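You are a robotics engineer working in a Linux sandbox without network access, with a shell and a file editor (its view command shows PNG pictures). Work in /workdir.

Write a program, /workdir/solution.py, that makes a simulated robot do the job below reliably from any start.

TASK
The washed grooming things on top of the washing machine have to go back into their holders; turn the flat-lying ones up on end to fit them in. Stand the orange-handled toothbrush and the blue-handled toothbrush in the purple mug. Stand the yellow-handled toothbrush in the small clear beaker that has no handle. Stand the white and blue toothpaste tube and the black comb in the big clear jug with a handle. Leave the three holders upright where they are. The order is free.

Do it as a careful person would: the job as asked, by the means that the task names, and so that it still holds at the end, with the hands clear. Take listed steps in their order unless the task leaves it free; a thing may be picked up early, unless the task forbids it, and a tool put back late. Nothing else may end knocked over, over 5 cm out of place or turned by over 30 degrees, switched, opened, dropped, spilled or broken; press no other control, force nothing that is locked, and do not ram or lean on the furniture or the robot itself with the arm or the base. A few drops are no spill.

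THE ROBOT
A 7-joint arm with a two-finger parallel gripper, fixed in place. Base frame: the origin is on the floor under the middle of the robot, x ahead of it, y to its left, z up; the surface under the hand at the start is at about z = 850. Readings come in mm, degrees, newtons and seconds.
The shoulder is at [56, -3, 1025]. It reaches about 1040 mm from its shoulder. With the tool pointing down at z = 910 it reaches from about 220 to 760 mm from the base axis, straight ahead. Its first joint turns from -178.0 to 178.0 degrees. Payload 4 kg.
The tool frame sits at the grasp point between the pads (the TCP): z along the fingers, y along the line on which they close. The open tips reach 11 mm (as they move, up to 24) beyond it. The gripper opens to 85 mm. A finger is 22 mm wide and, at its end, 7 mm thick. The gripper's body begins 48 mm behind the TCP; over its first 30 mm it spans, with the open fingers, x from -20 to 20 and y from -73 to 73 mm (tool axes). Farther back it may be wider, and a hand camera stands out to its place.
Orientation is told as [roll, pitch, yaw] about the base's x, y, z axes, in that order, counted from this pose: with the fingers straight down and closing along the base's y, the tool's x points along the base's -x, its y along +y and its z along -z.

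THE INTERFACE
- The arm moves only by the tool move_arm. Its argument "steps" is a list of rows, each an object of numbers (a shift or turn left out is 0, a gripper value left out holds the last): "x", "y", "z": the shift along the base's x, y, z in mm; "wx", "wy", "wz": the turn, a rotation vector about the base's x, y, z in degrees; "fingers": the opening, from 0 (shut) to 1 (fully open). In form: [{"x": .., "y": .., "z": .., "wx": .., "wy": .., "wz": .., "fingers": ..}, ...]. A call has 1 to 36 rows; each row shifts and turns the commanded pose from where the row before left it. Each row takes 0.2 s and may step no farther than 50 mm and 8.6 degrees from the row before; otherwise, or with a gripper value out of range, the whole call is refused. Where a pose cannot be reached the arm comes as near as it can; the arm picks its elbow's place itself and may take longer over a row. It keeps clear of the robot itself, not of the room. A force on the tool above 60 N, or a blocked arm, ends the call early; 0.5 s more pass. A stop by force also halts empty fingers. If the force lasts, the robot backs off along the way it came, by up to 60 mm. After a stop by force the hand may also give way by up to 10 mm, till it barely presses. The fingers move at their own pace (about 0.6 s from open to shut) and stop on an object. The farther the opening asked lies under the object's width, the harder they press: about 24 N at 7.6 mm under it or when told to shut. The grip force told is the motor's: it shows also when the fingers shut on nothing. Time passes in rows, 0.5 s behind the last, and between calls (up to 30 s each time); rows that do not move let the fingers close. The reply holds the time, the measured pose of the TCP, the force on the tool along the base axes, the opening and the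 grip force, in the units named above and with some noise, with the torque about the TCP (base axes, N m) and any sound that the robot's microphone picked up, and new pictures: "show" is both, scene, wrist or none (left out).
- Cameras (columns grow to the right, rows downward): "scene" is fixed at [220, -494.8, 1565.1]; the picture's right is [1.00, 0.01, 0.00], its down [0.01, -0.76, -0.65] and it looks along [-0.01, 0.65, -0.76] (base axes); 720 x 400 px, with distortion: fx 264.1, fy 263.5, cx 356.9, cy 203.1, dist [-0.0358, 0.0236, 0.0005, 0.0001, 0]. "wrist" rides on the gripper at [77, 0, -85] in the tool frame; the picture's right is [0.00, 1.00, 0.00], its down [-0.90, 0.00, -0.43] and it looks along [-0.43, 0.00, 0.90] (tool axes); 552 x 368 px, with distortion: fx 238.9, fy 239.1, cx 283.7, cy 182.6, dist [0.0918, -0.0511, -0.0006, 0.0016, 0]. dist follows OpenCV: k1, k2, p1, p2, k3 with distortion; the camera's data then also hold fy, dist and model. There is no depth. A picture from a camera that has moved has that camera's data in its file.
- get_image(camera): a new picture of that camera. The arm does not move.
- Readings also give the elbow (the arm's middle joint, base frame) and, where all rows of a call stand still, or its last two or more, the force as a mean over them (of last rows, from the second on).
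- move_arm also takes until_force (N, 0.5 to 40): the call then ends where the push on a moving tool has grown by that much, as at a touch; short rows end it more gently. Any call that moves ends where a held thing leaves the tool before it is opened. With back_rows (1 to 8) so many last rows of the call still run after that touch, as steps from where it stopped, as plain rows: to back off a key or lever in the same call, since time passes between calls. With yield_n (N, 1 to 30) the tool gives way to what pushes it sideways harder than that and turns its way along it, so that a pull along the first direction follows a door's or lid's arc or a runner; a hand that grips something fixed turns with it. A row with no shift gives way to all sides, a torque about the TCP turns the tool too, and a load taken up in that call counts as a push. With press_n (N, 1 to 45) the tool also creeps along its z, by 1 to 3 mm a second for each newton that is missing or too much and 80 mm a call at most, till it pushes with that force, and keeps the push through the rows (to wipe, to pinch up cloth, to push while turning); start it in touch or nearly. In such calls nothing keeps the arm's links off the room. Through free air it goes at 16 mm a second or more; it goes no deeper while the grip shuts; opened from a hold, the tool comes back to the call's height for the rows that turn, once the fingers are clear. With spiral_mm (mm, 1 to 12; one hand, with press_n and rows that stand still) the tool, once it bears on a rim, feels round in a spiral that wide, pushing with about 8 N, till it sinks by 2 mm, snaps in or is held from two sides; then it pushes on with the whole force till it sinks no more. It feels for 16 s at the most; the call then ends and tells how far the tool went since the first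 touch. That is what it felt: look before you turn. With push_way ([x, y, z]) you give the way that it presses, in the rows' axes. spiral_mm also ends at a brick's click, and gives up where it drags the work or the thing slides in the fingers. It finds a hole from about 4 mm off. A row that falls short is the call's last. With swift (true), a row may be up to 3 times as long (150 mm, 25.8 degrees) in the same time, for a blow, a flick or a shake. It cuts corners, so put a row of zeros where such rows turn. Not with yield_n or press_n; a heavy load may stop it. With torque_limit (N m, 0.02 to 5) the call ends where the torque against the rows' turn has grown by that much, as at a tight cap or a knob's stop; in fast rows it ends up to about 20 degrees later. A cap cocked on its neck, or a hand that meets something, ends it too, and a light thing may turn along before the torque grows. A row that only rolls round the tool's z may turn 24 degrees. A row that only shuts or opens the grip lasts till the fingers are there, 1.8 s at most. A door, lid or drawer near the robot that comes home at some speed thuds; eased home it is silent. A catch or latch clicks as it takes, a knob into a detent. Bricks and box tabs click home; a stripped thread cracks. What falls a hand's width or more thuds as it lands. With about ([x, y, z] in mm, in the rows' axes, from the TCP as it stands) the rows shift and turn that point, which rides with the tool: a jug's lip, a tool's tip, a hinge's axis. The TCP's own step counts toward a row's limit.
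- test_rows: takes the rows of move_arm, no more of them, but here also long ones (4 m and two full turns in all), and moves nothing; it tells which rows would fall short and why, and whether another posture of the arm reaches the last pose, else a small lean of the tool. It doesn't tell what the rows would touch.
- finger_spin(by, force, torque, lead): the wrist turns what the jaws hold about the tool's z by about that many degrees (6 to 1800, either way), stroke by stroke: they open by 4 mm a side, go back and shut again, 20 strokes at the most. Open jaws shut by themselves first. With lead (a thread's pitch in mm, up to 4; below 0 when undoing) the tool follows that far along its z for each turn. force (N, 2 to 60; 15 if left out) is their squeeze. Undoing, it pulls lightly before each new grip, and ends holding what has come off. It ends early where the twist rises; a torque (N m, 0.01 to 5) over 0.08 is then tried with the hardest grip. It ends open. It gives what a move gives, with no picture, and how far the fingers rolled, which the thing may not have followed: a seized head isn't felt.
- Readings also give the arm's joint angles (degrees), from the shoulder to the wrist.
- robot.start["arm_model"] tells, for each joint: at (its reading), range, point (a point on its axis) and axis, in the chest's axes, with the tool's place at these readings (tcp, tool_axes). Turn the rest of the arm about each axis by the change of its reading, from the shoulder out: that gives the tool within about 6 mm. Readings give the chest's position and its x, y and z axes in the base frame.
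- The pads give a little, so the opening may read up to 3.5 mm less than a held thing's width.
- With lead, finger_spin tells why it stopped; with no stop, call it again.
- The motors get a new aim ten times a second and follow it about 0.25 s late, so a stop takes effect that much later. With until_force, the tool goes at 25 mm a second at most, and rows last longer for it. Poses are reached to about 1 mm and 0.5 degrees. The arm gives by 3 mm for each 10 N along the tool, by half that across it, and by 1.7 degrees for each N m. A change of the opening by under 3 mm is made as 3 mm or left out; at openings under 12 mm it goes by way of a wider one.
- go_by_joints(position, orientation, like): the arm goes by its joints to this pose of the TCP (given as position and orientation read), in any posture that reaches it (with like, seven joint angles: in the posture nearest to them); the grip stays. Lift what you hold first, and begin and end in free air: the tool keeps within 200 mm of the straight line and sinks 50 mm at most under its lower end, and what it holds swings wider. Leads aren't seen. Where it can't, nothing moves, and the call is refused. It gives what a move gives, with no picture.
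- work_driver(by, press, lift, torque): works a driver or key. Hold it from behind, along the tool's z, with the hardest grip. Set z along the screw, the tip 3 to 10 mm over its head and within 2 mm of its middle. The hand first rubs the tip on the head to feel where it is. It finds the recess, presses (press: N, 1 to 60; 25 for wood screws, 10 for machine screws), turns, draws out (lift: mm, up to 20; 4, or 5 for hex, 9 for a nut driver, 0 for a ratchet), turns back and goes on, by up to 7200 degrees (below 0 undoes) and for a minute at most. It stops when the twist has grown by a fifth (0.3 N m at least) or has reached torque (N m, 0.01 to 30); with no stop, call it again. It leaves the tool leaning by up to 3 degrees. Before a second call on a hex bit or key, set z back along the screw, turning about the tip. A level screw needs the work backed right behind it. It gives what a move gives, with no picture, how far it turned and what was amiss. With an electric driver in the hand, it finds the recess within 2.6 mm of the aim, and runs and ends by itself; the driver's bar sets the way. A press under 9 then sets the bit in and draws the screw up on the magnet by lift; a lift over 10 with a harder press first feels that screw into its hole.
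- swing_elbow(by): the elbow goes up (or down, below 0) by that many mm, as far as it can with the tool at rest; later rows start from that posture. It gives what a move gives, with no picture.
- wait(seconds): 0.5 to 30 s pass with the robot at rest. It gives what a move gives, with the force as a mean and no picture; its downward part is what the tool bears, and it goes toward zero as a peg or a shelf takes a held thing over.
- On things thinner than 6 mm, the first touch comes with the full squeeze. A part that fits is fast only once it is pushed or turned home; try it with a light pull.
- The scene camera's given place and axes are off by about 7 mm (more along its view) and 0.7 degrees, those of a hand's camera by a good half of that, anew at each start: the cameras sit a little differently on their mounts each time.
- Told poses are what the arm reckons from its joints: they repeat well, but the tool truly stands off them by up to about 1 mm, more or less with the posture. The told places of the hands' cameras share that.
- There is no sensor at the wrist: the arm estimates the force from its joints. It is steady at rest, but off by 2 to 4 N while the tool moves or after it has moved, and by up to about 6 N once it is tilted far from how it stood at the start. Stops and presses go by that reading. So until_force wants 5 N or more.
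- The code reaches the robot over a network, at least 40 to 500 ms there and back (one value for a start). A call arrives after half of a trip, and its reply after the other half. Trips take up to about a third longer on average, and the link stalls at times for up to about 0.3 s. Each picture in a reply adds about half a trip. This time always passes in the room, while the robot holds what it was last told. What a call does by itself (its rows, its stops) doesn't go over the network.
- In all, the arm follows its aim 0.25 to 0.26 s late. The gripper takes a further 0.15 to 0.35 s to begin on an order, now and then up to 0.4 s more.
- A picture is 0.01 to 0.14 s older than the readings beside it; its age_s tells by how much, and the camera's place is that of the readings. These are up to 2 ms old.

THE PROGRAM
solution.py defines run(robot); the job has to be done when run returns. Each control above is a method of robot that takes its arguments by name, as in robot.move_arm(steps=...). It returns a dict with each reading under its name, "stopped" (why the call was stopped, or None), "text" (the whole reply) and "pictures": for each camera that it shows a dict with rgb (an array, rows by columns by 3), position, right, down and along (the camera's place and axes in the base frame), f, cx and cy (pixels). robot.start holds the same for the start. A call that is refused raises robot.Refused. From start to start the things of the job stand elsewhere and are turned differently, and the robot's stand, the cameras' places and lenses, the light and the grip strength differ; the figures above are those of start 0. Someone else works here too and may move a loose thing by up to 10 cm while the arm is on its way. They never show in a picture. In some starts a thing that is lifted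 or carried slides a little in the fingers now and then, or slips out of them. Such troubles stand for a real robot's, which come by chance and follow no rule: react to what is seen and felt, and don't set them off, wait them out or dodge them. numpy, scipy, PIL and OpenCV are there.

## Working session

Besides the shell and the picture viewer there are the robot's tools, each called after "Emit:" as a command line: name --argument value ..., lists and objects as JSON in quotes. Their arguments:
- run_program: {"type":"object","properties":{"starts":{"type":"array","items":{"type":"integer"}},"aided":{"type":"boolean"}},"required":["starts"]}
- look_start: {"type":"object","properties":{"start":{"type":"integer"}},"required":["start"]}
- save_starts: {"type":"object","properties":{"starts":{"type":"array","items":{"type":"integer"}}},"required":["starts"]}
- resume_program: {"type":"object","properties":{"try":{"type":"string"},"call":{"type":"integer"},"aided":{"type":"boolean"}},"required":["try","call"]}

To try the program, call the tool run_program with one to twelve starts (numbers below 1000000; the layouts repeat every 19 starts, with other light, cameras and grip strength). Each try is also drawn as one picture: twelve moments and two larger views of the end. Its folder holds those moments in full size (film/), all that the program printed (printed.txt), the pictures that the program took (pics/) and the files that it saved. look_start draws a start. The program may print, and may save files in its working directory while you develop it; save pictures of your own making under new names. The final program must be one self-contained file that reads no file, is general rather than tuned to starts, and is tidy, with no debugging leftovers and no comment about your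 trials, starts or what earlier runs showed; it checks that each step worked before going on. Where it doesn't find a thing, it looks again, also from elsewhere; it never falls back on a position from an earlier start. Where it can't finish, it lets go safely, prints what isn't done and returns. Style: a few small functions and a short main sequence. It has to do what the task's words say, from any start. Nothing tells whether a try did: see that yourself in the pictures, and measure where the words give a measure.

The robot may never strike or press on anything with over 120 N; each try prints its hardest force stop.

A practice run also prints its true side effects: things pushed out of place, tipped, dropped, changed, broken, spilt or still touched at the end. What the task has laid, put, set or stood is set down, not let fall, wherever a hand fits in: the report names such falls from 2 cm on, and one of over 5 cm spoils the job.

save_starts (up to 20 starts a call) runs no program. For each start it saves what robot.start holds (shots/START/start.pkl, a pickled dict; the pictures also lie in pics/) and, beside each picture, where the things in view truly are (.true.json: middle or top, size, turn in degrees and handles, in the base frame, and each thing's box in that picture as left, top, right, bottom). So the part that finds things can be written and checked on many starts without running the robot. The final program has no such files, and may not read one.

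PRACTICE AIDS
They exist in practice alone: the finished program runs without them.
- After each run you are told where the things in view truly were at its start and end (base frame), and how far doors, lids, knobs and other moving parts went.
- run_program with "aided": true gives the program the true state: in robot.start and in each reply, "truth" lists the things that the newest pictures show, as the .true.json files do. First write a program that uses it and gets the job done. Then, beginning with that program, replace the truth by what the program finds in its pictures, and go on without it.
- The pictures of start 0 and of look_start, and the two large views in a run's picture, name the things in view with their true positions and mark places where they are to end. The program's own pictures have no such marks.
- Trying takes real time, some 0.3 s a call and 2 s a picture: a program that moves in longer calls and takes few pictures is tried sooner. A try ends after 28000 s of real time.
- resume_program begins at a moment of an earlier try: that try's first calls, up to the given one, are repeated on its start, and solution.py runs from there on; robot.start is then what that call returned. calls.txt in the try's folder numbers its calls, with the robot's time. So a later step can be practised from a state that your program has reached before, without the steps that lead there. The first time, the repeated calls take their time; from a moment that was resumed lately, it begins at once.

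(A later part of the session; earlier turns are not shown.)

```bash
cd /workdir && ls && cat per.py
```

```text
a.txt
b.txt
base_dev.py
crop.py
ds.py
ev.py
he.pkl
he.py
he2.py
he3.py
lay.py
learn.py
learn2.py
mont.py
per.py
pics
runs
shots
solution.py
start0
tab.py
v
import itertools
from dataclasses import dataclass, field

import cv2
import numpy as np
from scipy.ndimage import distance_transform_edt, map_coordinates
from scipy.optimize import least_squares
from scipy.spatial.transform import Rotation

TOP = 850.0
UP = np.array([0.0, 0.0, 1.0])
FINGERS_DOWN = np.diag([-1.0, 1.0, -1.0])


# ---------------------------------------------------------------- geometry

def turn(axes, degrees):
    return Rotation.from_euler(axes, degrees, degrees=True).as_matrix()


def toward(degrees):
    a = np.radians(degrees)
    return np.stack([np.cos(a), np.sin(a), 0 * a], -1)


def bearing(vector):
    return np.degrees(np.arctan2(vector[1], vector[0]))


def grid(*axes):
    return np.stack(np.meshgrid(*axes, indexing="ij"), -1).reshape(-1, len(axes)).astype(float)


def frame(rotation=np.eye(3), origin=(0.0, 0.0, 0.0)):
    """A 4 x 4 pose, or a stack of them."""
    origin = np.asarray(origin, float)
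    pose = np.zeros(np.broadcast_shapes(rotation.shape[:-2], origin.shape[:-1]) + (4, 4))
    pose[..., :3, :3], pose[..., :3, 3], pose[..., 3, 3] = rotation, origin, 1
    return pose


def placed(pose, points):
    return points @ np.swapaxes(pose[..., :3, :3], -1, -2) + pose[..., None, :3, 3]


def tool_pose(reply):
    return frame(turn("xyz", reply["orientation"]) @ FINGERS_DOWN, reply["position"])


# ---------------------------------------------------------------- pictures

def ramp(value, low, high):
    return np.clip((value - low) / (high - low), 0, 1).astype(np.float32)


def colour_layers(rgb):
    """How well each pixel fits each colour, from 0 to 1, after balancing on the white top."""
    rgb = rgb.astype(np.float32) + 1
    grey = rgb.mean(2)
    plain = (np.ptp(rgb, axis=2) < 0.3 * grey) & (grey > np.percentile(grey, 70))
    rgb = cv2.GaussianBlur(rgb / np.median(rgb[plain], axis=0), (0, 0), 0.8)
    grey = rgb.mean(2)
    r, g, b = np.moveaxis(rgb / (rgb.max(2, keepdims=True) + 0.1), 2, 0)
    return {"grey": grey,
            "light": ramp(grey, 0.65, 1.15),
            "orange": ramp(np.minimum(r - g, 0.7 * (r - b)), 0.08, 0.45),
            "yellow": ramp(g - b - np.abs(r - g), 0.05, 0.55),
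            "blue": ramp(b - r, 0.05, 0.55),
            "purple": ramp(np.minimum(r, b) - g, 0.03, 0.2),
            "black": ramp(rgb.max(2), 0.8, 0.3)}


class View:
    """A picture of the hand camera, with its place and its colour layers."""

    def __init__(self, reply, mount=np.zeros(4)):
        self.camera = reply["pictures"]["wrist"]
        self.tool, self.width = tool_pose(reply), reply["width"]
        self.layers = colour_layers(self.camera["rgb"])
        self.set_mount(mount)

    def set_mount(self, mount):
        """Shift (mm) and roll (degrees) the camera from its told place."""
        axes = np.array([self.camera[k] for k in ("right", "down", "along")]).T
        self.eye = self.camera["position"] + axes @ mount[:3]
        self.axes = axes @ turn("z", mount[3])
        tips = [[11, side * self.width / 2, tip_reach(self.width)] for side in (-1, 1)]
        self.tips = self.project(placed(self.tool, np.array(tips)))

    def project(self, points):
        x, y, z = np.moveaxis(((points - self.eye) @ self.axes).astype(np.float32), -1, 0)
        z = np.maximum(z, 1)
        x, y = np.clip(x / z, -1.4, 1.4), np.clip(y / z, -1, 1)
        k1, k2, p1, p2 = map(float, self.camera["dist"][:4])
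        r2 = x * x + y * y
        gain = 1 + k1 * r2 + k2 * r2 * r2
        u = x * gain + 2 * p1 * x * y + p2 * (r2 + 2 * x * x)
        v = y * gain + 2 * p2 * x * y + p1 * (r2 + 2 * y * y)
        return np.stack([u * self.camera["f"] + self.camera["cx"], v * self.camera["fy"] + self.camera["cy"]], -1)

    def shows(self, pixels):
        """Which pixels lie in the picture and are not covered by the fingers."""
        u, v = np.moveaxis(pixels, -1, 0)
        rows, columns = self.layers["grey"].shape
        (left, row), (right, _) = self.tips
        beside_fingers = (v < row) | ((u > left + 8) & (u < right - 8) & (v < row + 100))
        return beside_fingers & (u > 2) & (u < columns - 3) & (v > 2) & (v < rows - 3)

    def read(self, layer, pixels):
        return map_coordinates(self.layers[layer], [pixels[..., 1], pixels[..., 0]], order=1)


def tip_reach(width):
    """How far the fingertips stand beyond the TCP at an opening."""
    return np.interp(width, [0, 30, 45, 65, 85], [24, 23.7, 22, 18, 11])


def calibrate(views):
    """The camera's offset on its mount, from the outline of the open fingertips."""
    view, y = views[0], views[0].width / 2
    grey = np.max([v.layers["grey"] for v in views], 0)
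    grey = cv2.resize(grey, None, fx=3, fy=3, interpolation=cv2.INTER_CUBIC)
    dark = grey < 0.53 * np.percentile(grey[len(grey) // 2:], 70)
    gap = (distance_transform_edt(~dark) - distance_transform_edt(dark)) / 3
    edges = [([7, y + 1.5, 11], [7, y + 5, 11]), ([0, y, 11], [-8, y, 11]), ([-12, y, 0], [-12, y, -22])]
    outline = np.vstack([np.linspace(a, b, 6) * [1, side, 1] for a, b in edges for side in (1, -1)])

    def misfit(mount):
        view.set_mount(mount)
        return map_coordinates(gap, view.project(placed(view.tool, outline)).T[::-1] * 3 + 1, order=1)

    return least_squares(lambda x: misfit(x - 50), np.full(4, 50.0), diff_step=0.003, loss="soft_l1", f_scale=0.5).x - 50


# ---------------------------------------------------------------- what things look like

@dataclass
class Mark:
    """Points of a thing that should (weight > 0) or should not show a colour."""
    layer: str
    weight: float
    points: np.ndarray
    normals: np.ndarray = None


def brush_marks(colour):
    handle, neck = np.linspace(12, 88, 8), np.linspace(106, 140, 5)
    return [Mark(colour, 0.7, grid([0], [-2, 2], handle)), Mark(colour, -0.7, grid([0], [-9, 9], handle)),
            Mark(colour, 0.3, grid([0], [0], [3, 6, 93, 96])), Mark(colour, -0.3, grid([0], [0], [-5, -2, 100, 103])),
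            Mark("light", 0.3, grid([0], [0], neck)), Mark("light", -0.3, grid([0], [-8, 8], neck)),
            Mark("blue", 0.5, grid([0], [-8, 0, 8], [162, 171, 180]))]


def comb_marks():
    along, across = np.linspace(8, 152, 14), [-12, -4, 4, 12]
    return [Mark("black", 0.3, grid([0], [-6, 6], along)), Mark("black", -0.3, grid([0], [-24, 24], along)),
            Mark("black", 0.4, grid([0], [-14, 14], along)), Mark("black", -0.4, grid([0], [-18, 18], along)),
            Mark("black", 0.3, grid([0], across, [2, 5, 155, 158])),
            Mark("black", -0.3, grid([0], across, [-5, -2, 162, 165]))]


def tube_marks():
    def on_faces(layer, weight, *patches):
        y, z = np.vstack([grid(*patch) for patch in patches]).T
        depth, breadth = np.interp(z, [20, 158], [17.5, 1]), np.interp(z, [20, 158], [17.5, 24])
        x = depth * np.sqrt(np.clip(1 - (y / breadth) ** 2, 0, 1))
        points, normals = np.c_[x, y, z], np.c_[x / depth ** 2, y / breadth ** 2, 0.1 * x / depth ** 2]
        normals /= np.linalg.norm(normals, axis=1, keepdims=True)
        return Mark(layer, weight, np.r_[points, points * [-1, -1, 1]], np.r_[normals, normals * [-1, -1, 1]])

    name, stripe = np.linspace(78, 123, 6), np.linspace(56, 141, 7)
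    return [on_faces("blue", 0.6, ([-13, -7, 0, 7, 13], [26, 43])),
            on_faces("blue", 0.7, ([6.5, 13], name), ([-13.5], stripe)),
            on_faces("blue", -0.6, ([-6, 0, 7, 13], [17, 54]), ([-17.4, 17.4], [28, 42])),
            on_faces("blue", -0.7, ([-18.5, -8, 0, 19.5], name), ([2, 10, 18], [66, 135, 150]))]


@dataclass
class Thing:
    """A grooming thing. Its frame has the origin at its foot, z along it and y across its broad side."""
    name: str
    holder: str
    marks: list
    length: float
    width: float
    thickness: float
    pose: np.ndarray = None


@dataclass
class Holder:
    name: str
    base: float
    rim: float
    height: float
    purple: bool = False
    pose: np.ndarray = None


def pooled(readings):
    """The mean of (values, seen) pairs over the views; it falls where less than one whole view is seen."""
    total = sum((values * seen).sum(-1) for values, seen in readings)
    count = sum(seen.sum(-1) for _, seen in readings)
    return total / (count + 0.25 * readings[0][1].shape[-1])


def likeness(marks, poses, views):
    """For each pose, how well the views show these marks there."""
    score = 0
    for mark in marks:
        points, readings = placed(poses, mark.points), []
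        for view in views:
            pixels = view.project(points)
            seen = view.shows(pixels)
            if mark.normals is not None:
                rays = (view.eye - points) @ poses[..., :3, :3]
                seen = seen * 2 * ramp((rays * mark.normals).sum(-1) / np.linalg.norm(rays, axis=-1), 0.05, 0.4)
            readings.append((view.read(mark.layer, pixels), seen))
        score = score + mark.weight * pooled(readings)
    return score


def line_reading(view, points, tangents, bright):
    """Along a curve in space: how clearly the view shows a bright line, or else an edge, on it."""
    pixels = view.project(points)
    along = view.project(points + tangents) - pixels
    along *= 2.2 / (np.linalg.norm(along, axis=-1, keepdims=True) + 1e-6)
    across = along[..., ::-1] * [1, -1]
    left, right = view.read("grey", pixels + across), view.read("grey", pixels - across)
    if bright:
        value = (view.read("grey", pixels) - (left + right) / 2) / (0.012 + 0.3 * np.abs(left - right))
    else:
        lengthwise = np.abs(view.read("grey", pixels + along) - view.read("grey", pixels - along))
        value = (np.abs(left - right) - lengthwise) / (0.04 + 0.7 * np.abs(left - right))
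    return np.tanh(value), view.shows(pixels)


def holder_likeness(holder, places, views):
    """For each place on the top, how well the views show the holder's rim, sides, foot and colour there."""
    rims, outlines, tints = [], [], []
    around, share = np.arange(0, 360, 10.0), np.linspace(0.1, 0.9, 7)[:, None]
    for view in views:
        rim = places[:, None] + holder.rim * toward(around) + holder.height * UP
        rims.append(line_reading(view, rim, toward(around + 90), bright=not holder.purple))
        facing = bearing((view.eye - places).T)[:, None]
        distance = np.linalg.norm((view.eye - places)[:, :2], axis=1)[:, None]
        radius_at_eye = holder.base + (holder.rim - holder.base) * (view.eye[2] - TOP) / holder.height
        spread = np.degrees(np.arccos(np.clip(radius_at_eye / distance, 0, 1)))
        arc = facing + spread * np.linspace(-0.9, 0.9, 7)
        points, tangents = [places[:, None] + holder.base * toward(arc)], [toward(arc + 90)]
        for side in (toward(facing + spread), toward(facing - spread)):
            wall = side * (holder.rim - holder.base) + holder.height * UP
            points.append(places[:, None] + holder.base * side + wall * share)
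            tangents.append(wall / 50 + 0 * share)
        value, seen = line_reading(view, np.hstack(points), np.hstack(tangents), bright=False)
        outlines.append((value, seen * (spread > 30)))
        inside = view.project(places[:, None] + holder.base * 0.8 * toward(around[::4]) + holder.height * 0.6 * UP)
        tints.append((view.read("purple", inside), view.shows(inside)))
    return 0.7 * pooled(rims) + 0.5 * pooled(outlines) + (0.6 if holder.purple else -1) * pooled(tints)


def best_fit(score, seeds, steps):
    """The parameters with the best score: the best seeds, each refined in ever smaller steps."""
    values = np.concatenate([score(part) for part in np.array_split(seeds, len(seeds) // 3000 + 1)])
    best = seeds[np.argsort(-values)[:12]]
    moves = grid(*[[0, -step, step] for step in steps])
    for scale in 0.7 ** np.arange(8):
        tries = best[:, None] + moves * scale
        values = score(tries.reshape(-1, len(steps))).reshape(len(best), -1)
        best = tries[np.arange(len(best)), values.argmax(1)]
    return best[values.max(1).argmax()], values.max()


def region(near, radius, step):
    """Places on the top around a point, as far as the arm could work there."""
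    offsets = np.arange(-radius, radius + step / 2, step)
    places = grid(offsets + near[0], offsets + near[1], [TOP])
    reach = np.hypot(places[:, 0], places[:, 1])
    return places[(reach > 250) & (reach < 950) & (np.hypot(*(places[:, :2] - near[:2]).T) <= radius)]


def on_top(xy):
    return np.c_[xy[:, :2], np.full(len(xy), TOP)]


def locate_holder(holder, views, near, radius):
    places = region(near, radius, 4)
    xy, score = best_fit(lambda p: holder_likeness(holder, on_top(p), views), places[:, :2], [2.5, 2.5])
    return frame(origin=[*xy, TOP]), score


def resting(thing, upright, params):
    """Poses of a thing on the top, by the place and the yaw of its first mark."""
    pose = frame(turn("z", params[:, 2:]), on_top(params))
    if upright:
        return pose
    tube = thing.thickness > 20
    middle = thing.marks[0].points[:, 2].mean()
    return pose @ frame(turn("y", -97 if tube else -90), [0, 0, thing.thickness / 2 - 2 * tube]) @ frame(origin=[0, 0, -middle])


def locate_thing(thing, views, near, radius, upright=False):
    def poses(params):
        return resting(thing, upright, params)

    places = region(near, radius, max(4, thing.width / 5)) * [1, 1, 0]
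    first = thing.marks[0]
    centre = [Mark(first.layer, 1, first.points.mean(0)[None])]
    places = places[np.argsort(-likeness(centre, poses(places), views))[:1500 if thing.thickness < 6 else 150]]
    seeds = np.vstack([places + [0, 0, yaw] for yaw in range(0, 360, 15)])
    params, score = best_fit(lambda p: likeness(thing.marks, poses(p), views), seeds, [4, 4, 5])
    return poses(params[None])[0], score
```

```bash
cd /workdir && cat ev.py ds.py base_dev.py mont.py && cat solution.py
```

```text
from ds import *
from per import *
import time,sys
H={'purple tooth mug':Holder('mug',30,37,88,True),'rinsing beaker':Holder('beaker',26.5,32.5,85),'measuring jug':Holder('jug',40,46.5,125)}
TH=[Thing('orange','mug',brush_marks('orange'),184,10,12),Thing('blue','mug',brush_marks('blue'),184,10,12),Thing('yellow','mug',brush_marks('yellow'),184,10,12),Thing('comb','jug',comb_marks(),160,32,5),Thing('tube','jug',tube_marks(),158,48,35)]
wrap=lambda a,p=360:(a+p/2)%p-p/2
for s in range(int(sys.argv[1]),int(sys.argv[2])):
    V,T,m=views(s); t0=time.time(); near=toward(8 if s==0 else 42)*620
    out=f'{s:2d} '
    for n,h in H.items():
        P,sc=locate_holder(h,V[:4],near,430); e=P[:2,3]-axis(T,n)
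        out+=f'|{h.name[0]} {np.hypot(*e):3.1f} {sc:.2f} '
        for v in V:
            if v.tag==n:
                P,sc=locate_holder(h,[v],axis(T,n)+[7,-9],110); out+=f'({np.hypot(*(P[:2,3]-axis(T,n))):.1f} {sc:.2f})'
    out+=f' t{time.time()-t0:.0f}\n   ';t0=time.time()
    b=sorted(T['brushes'],key=lambda c:c[1])
    if s==0: b=[b[1],b[0],b[2]]
    for k,th in enumerate(TH):
        P,sc=locate_thing(th,V[:4],near,430,k==4)
        if k<3: y=-90 if s==0 else -45; e=placed(P,np.array([[0,0,92]]))[0,:2]-b[k][:2]-4*toward(y+90)[:2]; a=wrap(bearing(P[:3,2])-y)
        elif k==3: e=placed(P,np.array([[0,0,80]]))[0,:2]-axis(T,'comb'); a=wrap(bearing(P[:3,2])-T['comb']['yaw'],180)
        else: n='mint paste tube';e=P[:2,3]-axis(T,n); a=wrap(bearing(P[:3,1])-T[n]['yaw'],180)
        out+=f'|{th.name[0]} {np.hypot(*e):3.1f} {a:4.1f} {sc:.2f} '
    for v in V:
        if v.tag==n:
            P,sc=locate_thing(th,[v],axis(T,n)+[7,-9],110,True); out+=f"({np.hypot(*(P[:2,3]-axis(T,n))):.1f} {wrap(bearing(P[:3,1])-T[n]['yaw'],180):.0f} {sc:.2f})"
    print(out,f't{time.time()-t0:.0f}',flush=True)
import pickle,glob,numpy as np,cv2
from scipy.spatial.transform import Rotation as Rot
R0=np.diag([-1.,1,-1])
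def load(s):
    f=sorted(glob.glob(f'runs/00[34]_start{s}/log.pkl'))[-1]
    st,log=pickle.load(open(f,'rb'))
    T={}
    for t in st['truth']+[t for _,r in log for t in r['truth']]:
        if t['name']=='toothbrush':
            T.setdefault('brushes',[])
            if t['centre'] not in T['brushes']: T['brushes'].append(t['centre'])
        else: T[t['name']]=t
    return st,log,T
def toolpose(r): return np.array(r['position']),Rot.from_euler('xyz',r['orientation'],degrees=True).as_matrix()@R0
def K(p): return np.array([[p['f'],0,p['cx']],[0,p['fy'],p['cy']],[0,0,1]])
def Rc(p): return np.array([p['right'],p['down'],p['along']]).T
def views(s,mod=None):
    import per
    per=mod or per
    st,log,T=load(s)
    V=[per.View(r) for _,r in log]
    m=per.calibrate(V[:4])
    for v,(t,_) in zip(V,log): v.set_mount(m); v.tag=t
    return V,T,m
def axis(T,n):
    c=np.array(T[n]['centre'][:2]); y=np.radians(T[n]['yaw'])
    return c+(21.5 if 'jug' in n else 0)*np.array([np.cos(y),np.sin(y)])
np.set_printoptions(suppress=True,precision=2,linewidth=160)
import numpy as np, pickle, cv2
import builtins
def print(*a): builtins.print(*a,file=open('dbg.txt','a'))
from scipy.spatial.transform import Rotation as Rot
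R0=np.diag([-1.,1,-1])
class Arm:
    def __init__(s,robot):
        s.r=robot; s.now=robot.start; s.log=[]
    @property
    def p(s): return np.array(s.now['position'],float)
    @property
    def R(s): return Rot.from_euler('xyz',s.now['orientation'],degrees=True).as_matrix()@R0
    def rows(s,p,R,step=40,turn=7,f=None):
        d=np.array(p,float)-s.p; w=Rot.from_matrix(R@s.R.T).as_rotvec(degrees=True)
        n=int(max(1,np.ceil(np.linalg.norm(d)/step),np.ceil(np.linalg.norm(w)/turn)))
        row=dict(zip(('x','y','z','wx','wy','wz'),map(float,np.r_[d,w]/n)))
        if f is not None: row['fingers']=f
        return [dict(row) for _ in range(n)]
    def go(s,p,R=None,step=40,turn=7,f=None,show=None,tag='',**k):
        R=s.R if R is None else R
        rows=s.rows(p,R,step,turn,f)
        while len(rows)>36:
            s.now=s.r.move_arm(steps=rows[:36],**k); rows=rows[36:]
        if show: k['show']=show
        s.now=s.r.move_arm(steps=rows,**k)
        e=Rot.from_matrix(R@s.R.T).magnitude()*57.3
        print(tag,'t',s.now['time_s'],'err',(s.p-p).round(1),round(e,1),'j',s.now['joint angles'],'F',s.now['ft_force'],'w',s.now['width'],s.now['finger_force'],s.now['stopped'])
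        if show: s.log.append((tag,dict(s.now)))
        return s.now
    def save(s): pickle.dump((s.r.start,s.log),open('log.pkl','wb'))
def tool(yaw,tilt=0):
    # camera side points to azimuth yaw+180; tilt>0 swings the fingers toward the camera side
    return Rot.from_euler('z',yaw,degrees=True).as_matrix()@Rot.from_euler('y',tilt,degrees=True).as_matrix()@R0
import sys,cv2,numpy as np
def mont(files,out,w=3,scale=1):
    ims=[]
    for f in files:
        im=cv2.imread(f) if isinstance(f,str) else f
        im=cv2.resize(im,None,fx=scale,fy=scale,interpolation=cv2.INTER_CUBIC if scale>=1 else cv2.INTER_AREA)
        if isinstance(f,str): cv2.putText(im,f.split('/')[-1][:-4],(5,15),0,0.5,(0,0,255),1)
        ims.append(im)
    H=max(i.shape[0] for i in ims);W=max(i.shape[1] for i in ims)
    ims=[cv2.copyMakeBorder(i,0,H-i.shape[0],0,W-i.shape[1],cv2.BORDER_CONSTANT) for i in ims]
    while len(ims)%w: ims.append(np.zeros_like(ims[0]))
    cv2.imwrite(out,np.vstack([np.hstack(ims[j:j+w]) for j in range(0,len(ims),w)]))
if __name__=='__main__':
    mont(sys.argv[4:],sys.argv[1],int(sys.argv[2]),float(sys.argv[3]))
import numpy as np, pickle, cv2
import builtins
def print(*a): builtins.print(*a,file=open('dbg.txt','a'))
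from scipy.spatial.transform import Rotation as Rot
R0=np.diag([-1.,1,-1])
class Arm:
    def __init__(s,robot):
        s.r=robot; s.now=robot.start; s.log=[]
    @property
    def p(s): return np.array(s.now['position'],float)
    @property
    def R(s): return Rot.from_euler('xyz',s.now['orientation'],degrees=True).as_matrix()@R0
    def rows(s,p,R,step=40,turn=7,f=None):
        d=np.array(p,float)-s.p; w=Rot.from_matrix(R@s.R.T).as_rotvec(degrees=True)
        n=int(max(1,np.ceil(np.linalg.norm(d)/step),np.ceil(np.linalg.norm(w)/turn)))
        row=dict(zip(('x','y','z','wx','wy','wz'),map(float,np.r_[d,w]/n)))
        if f is not None: row['fingers']=f
        return [dict(row) for _ in range(n)]
    def go(s,p,R=None,step=40,turn=7,f=None,show=None,tag='',**k):
        R=s.R if R is None else R
        rows=s.rows(p,R,step,turn,f)
        while len(rows)>36:
            s.now=s.r.move_arm(steps=rows[:36],**k); rows=rows[36:]
        if show: k['show']=show
        s.now=s.r.move_arm(steps=rows,**k)
        e=Rot.from_matrix(R@s.R.T).magnitude()*57.3
        print(tag,'t',s.now['time_s'],'err',(s.p-p).round(1),round(e,1),'j',s.now['joint angles'],'F',s.now['ft_force'],'w',s.now['width'],s.now['finger_force'],s.now['stopped'])
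        if show: s.log.append((tag,dict(s.now)))
        return s.now
    def save(s): pickle.dump((s.r.start,s.log),open('log.pkl','wb'))
def tool(yaw,tilt=0):
    # camera side points to azimuth yaw+180; tilt>0 swings the fingers toward the camera side
    return Rot.from_euler('z',yaw,degrees=True).as_matrix()@Rot.from_euler('y',tilt,degrees=True).as_matrix()@R0
def pol(r,a): return np.array([r*np.cos(np.radians(a)),r*np.sin(np.radians(a))])
def look_pose(target,h,tilt,z):
    az=np.degrees(np.arctan2(target[1],target[0]))
    R=tool(az+h,-tilt)
    ray=R@np.array([-np.sin(np.radians(13)),0,np.cos(np.radians(13))])
    off=R@np.array([77,0,-85.])
    cam=np.array(target)-ray*(target[2]-(z+off[2]))/ray[2]
    return cam-off,R
def run(robot):
    a=Arm(robot)
    T={t['name']:t for t in robot.start['truth']}
    az=8 if robot.start['truth'][0]['centre'][1]<-100 else 42
    p=[*pol(430,az),1200]
    a.go([*a.p[:2],1200])
    a.now=robot.go_by_joints(position=[float(v) for v in p],orientation=[0,0,az-40],like=[az,10,0,70,0,100,140])
    print(a.now['text'])
    for da,r,h in ((0,430,-40),(25,500,-30),(0,560,-20),(-28,500,-15)):
        a.go([*pol(r,az+da),1190],tool(az+da+h,-12),show='wrist',tag='survey')
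        T.update({t['name']:t for t in a.now['truth']})
    for n,z in (('measuring jug',930),('purple tooth mug',900),('mint paste tube',940),('rinsing beaker',900)):
        c=np.array(T[n]['centre'],float); c[2]=z
        far=np.hypot(*c[:2])
        for h,tilt in ((-15,np.interp(far,[550,850],[0,25])),(-50,np.interp(far,[500,850],[15,42]))):
            a.go(*look_pose(c,h,tilt,1100),show='wrist',tag=n)
    a.save()
```

View /workdir/start0/pics/000_scene.png

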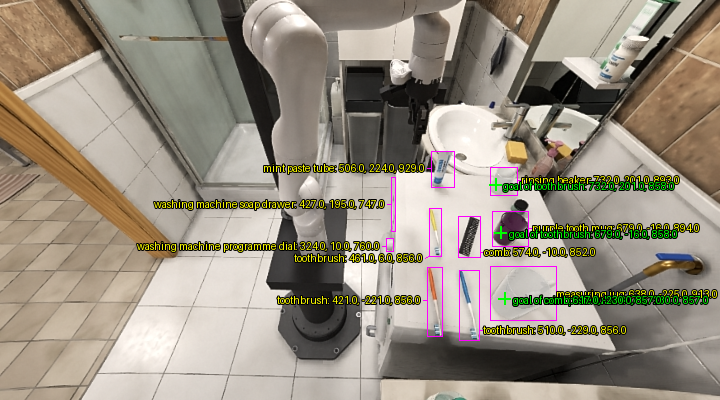

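```bash
cd /workdir && cat lay.py && ls runs runs/003_start3 runs/003_start3/pics v && python3 mont.py v/m1.png 3 1 runs/003_start3/pics/*wrist.png
```

```text
import json,pickle,numpy as np,cv2
def layout(s):
    th={};br=[]
    for c in ('scene','wrist'):
        for t in json.load(open(f'shots/{s}/pics/000_{c}.true.json'))['things']:
            if t['name']=='toothbrush':
                if t['centre'] not in [b['centre'] for b in br]: br.append(t)
            else: th[t['name']]=t
    return th,br
if __name__=='__main__':
    W=np.full((4*330,5*330,3),255,np.uint8)
    for s in range(19):
        th,br=layout(s)
        a=0 if s==0 else np.radians(-45)
        R=np.array([[np.cos(a),-np.sin(a)],[np.sin(a),np.cos(a)]])
        o=np.array([421,-221])-R@np.array(br[0]['centre'][:2])
        f=lambda p:(R@np.array(p[:2])+o)
        ox,oy=(s%5)*330,(s//5)*330
        px=lambda q:(int(ox+140-q[1]*0.36),int(oy+320-q[0]*0.36))
        cv2.circle(W,px(o),8,(0,0,0),-1); cv2.putText(W,str(s),(ox+5,oy+20),0,.6,(0,0,255),2)
        cv2.rectangle(W,(ox,oy),(ox+330,oy+330),(200,200,200))
        for b,c in zip(br,[(0,128,255),(255,0,0),(0,220,220)]):
            q=f(b['centre']); cv2.line(W,px(q+[0,92]),px(q-[0,92]),c,4)
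        out=[]
        for n,r,c in (('purple tooth mug',38,(128,0,128)),('rinsing beaker',33,(150,150,150)),('measuring jug',48,(0,150,0)),('mint paste tube',20,(255,128,0))):
            q=f(th[n]['centre']); cv2.circle(W,px(q),int(r*.36),c,2); y=np.radians(th[n]['yaw'])+a
            cv2.line(W,px(q),px(q+1.5*r*np.array([np.cos(y),np.sin(y)])),c,1)
            out.append((q.round().tolist(),int(np.hypot(*th[n]['centre'][:2]))))
        q=f(th['comb']['centre']);y=np.radians(th['comb']['yaw'])+a;d=80*np.array([np.cos(y),np.sin(y)])
        cv2.line(W,px(q-d),px(q+d),(0,0,0),10)
        cv2.circle(W,px(np.array([720,50])),8,(0,80,0),-1); cv2.circle(W,px(np.array([380,-470])),11,(100,200,0),-1)
        print(s,'base',o.round(),out)
    cv2.imwrite('v/lay.png',W)
runs:
002_start0
003_start0
003_start1
003_start2
003_start3
003_start4
003_start5
003_start6
003_start7
003_start8
003_start9
004_start10
004_start11
004_start12
004_start13
004_start14
004_start15
004_start16
004_start17
004_start18

runs/003_start3:
calls.txt
film
film.png
log.pkl
pics
printed.txt
solution.py

runs/003_start3/pics:
000_scene.json
000_scene.png
000_wrist.json
000_wrist.png
003_wrist.json
003_wrist.png
004_wrist.json
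004_wrist.png
006_wrist.json
006_wrist.png
007_wrist.json
007_wrist.png
009_wrist.json
009_wrist.png
010_wrist.json
010_wrist.png
012_wrist.json
012_wrist.png
013_wrist.json
013_wrist.png
014_wrist.json
014_wrist.png
016_wrist.json
016_wrist.png
017_wrist.json
017_wrist.png
018_wrist.json
018_wrist.png

v:
hand.png
lay.png
m.png
scene0.png
scene1.png
scene2.png
scene3.png
wrist0.png
wrist1.png
wrist2.png
```

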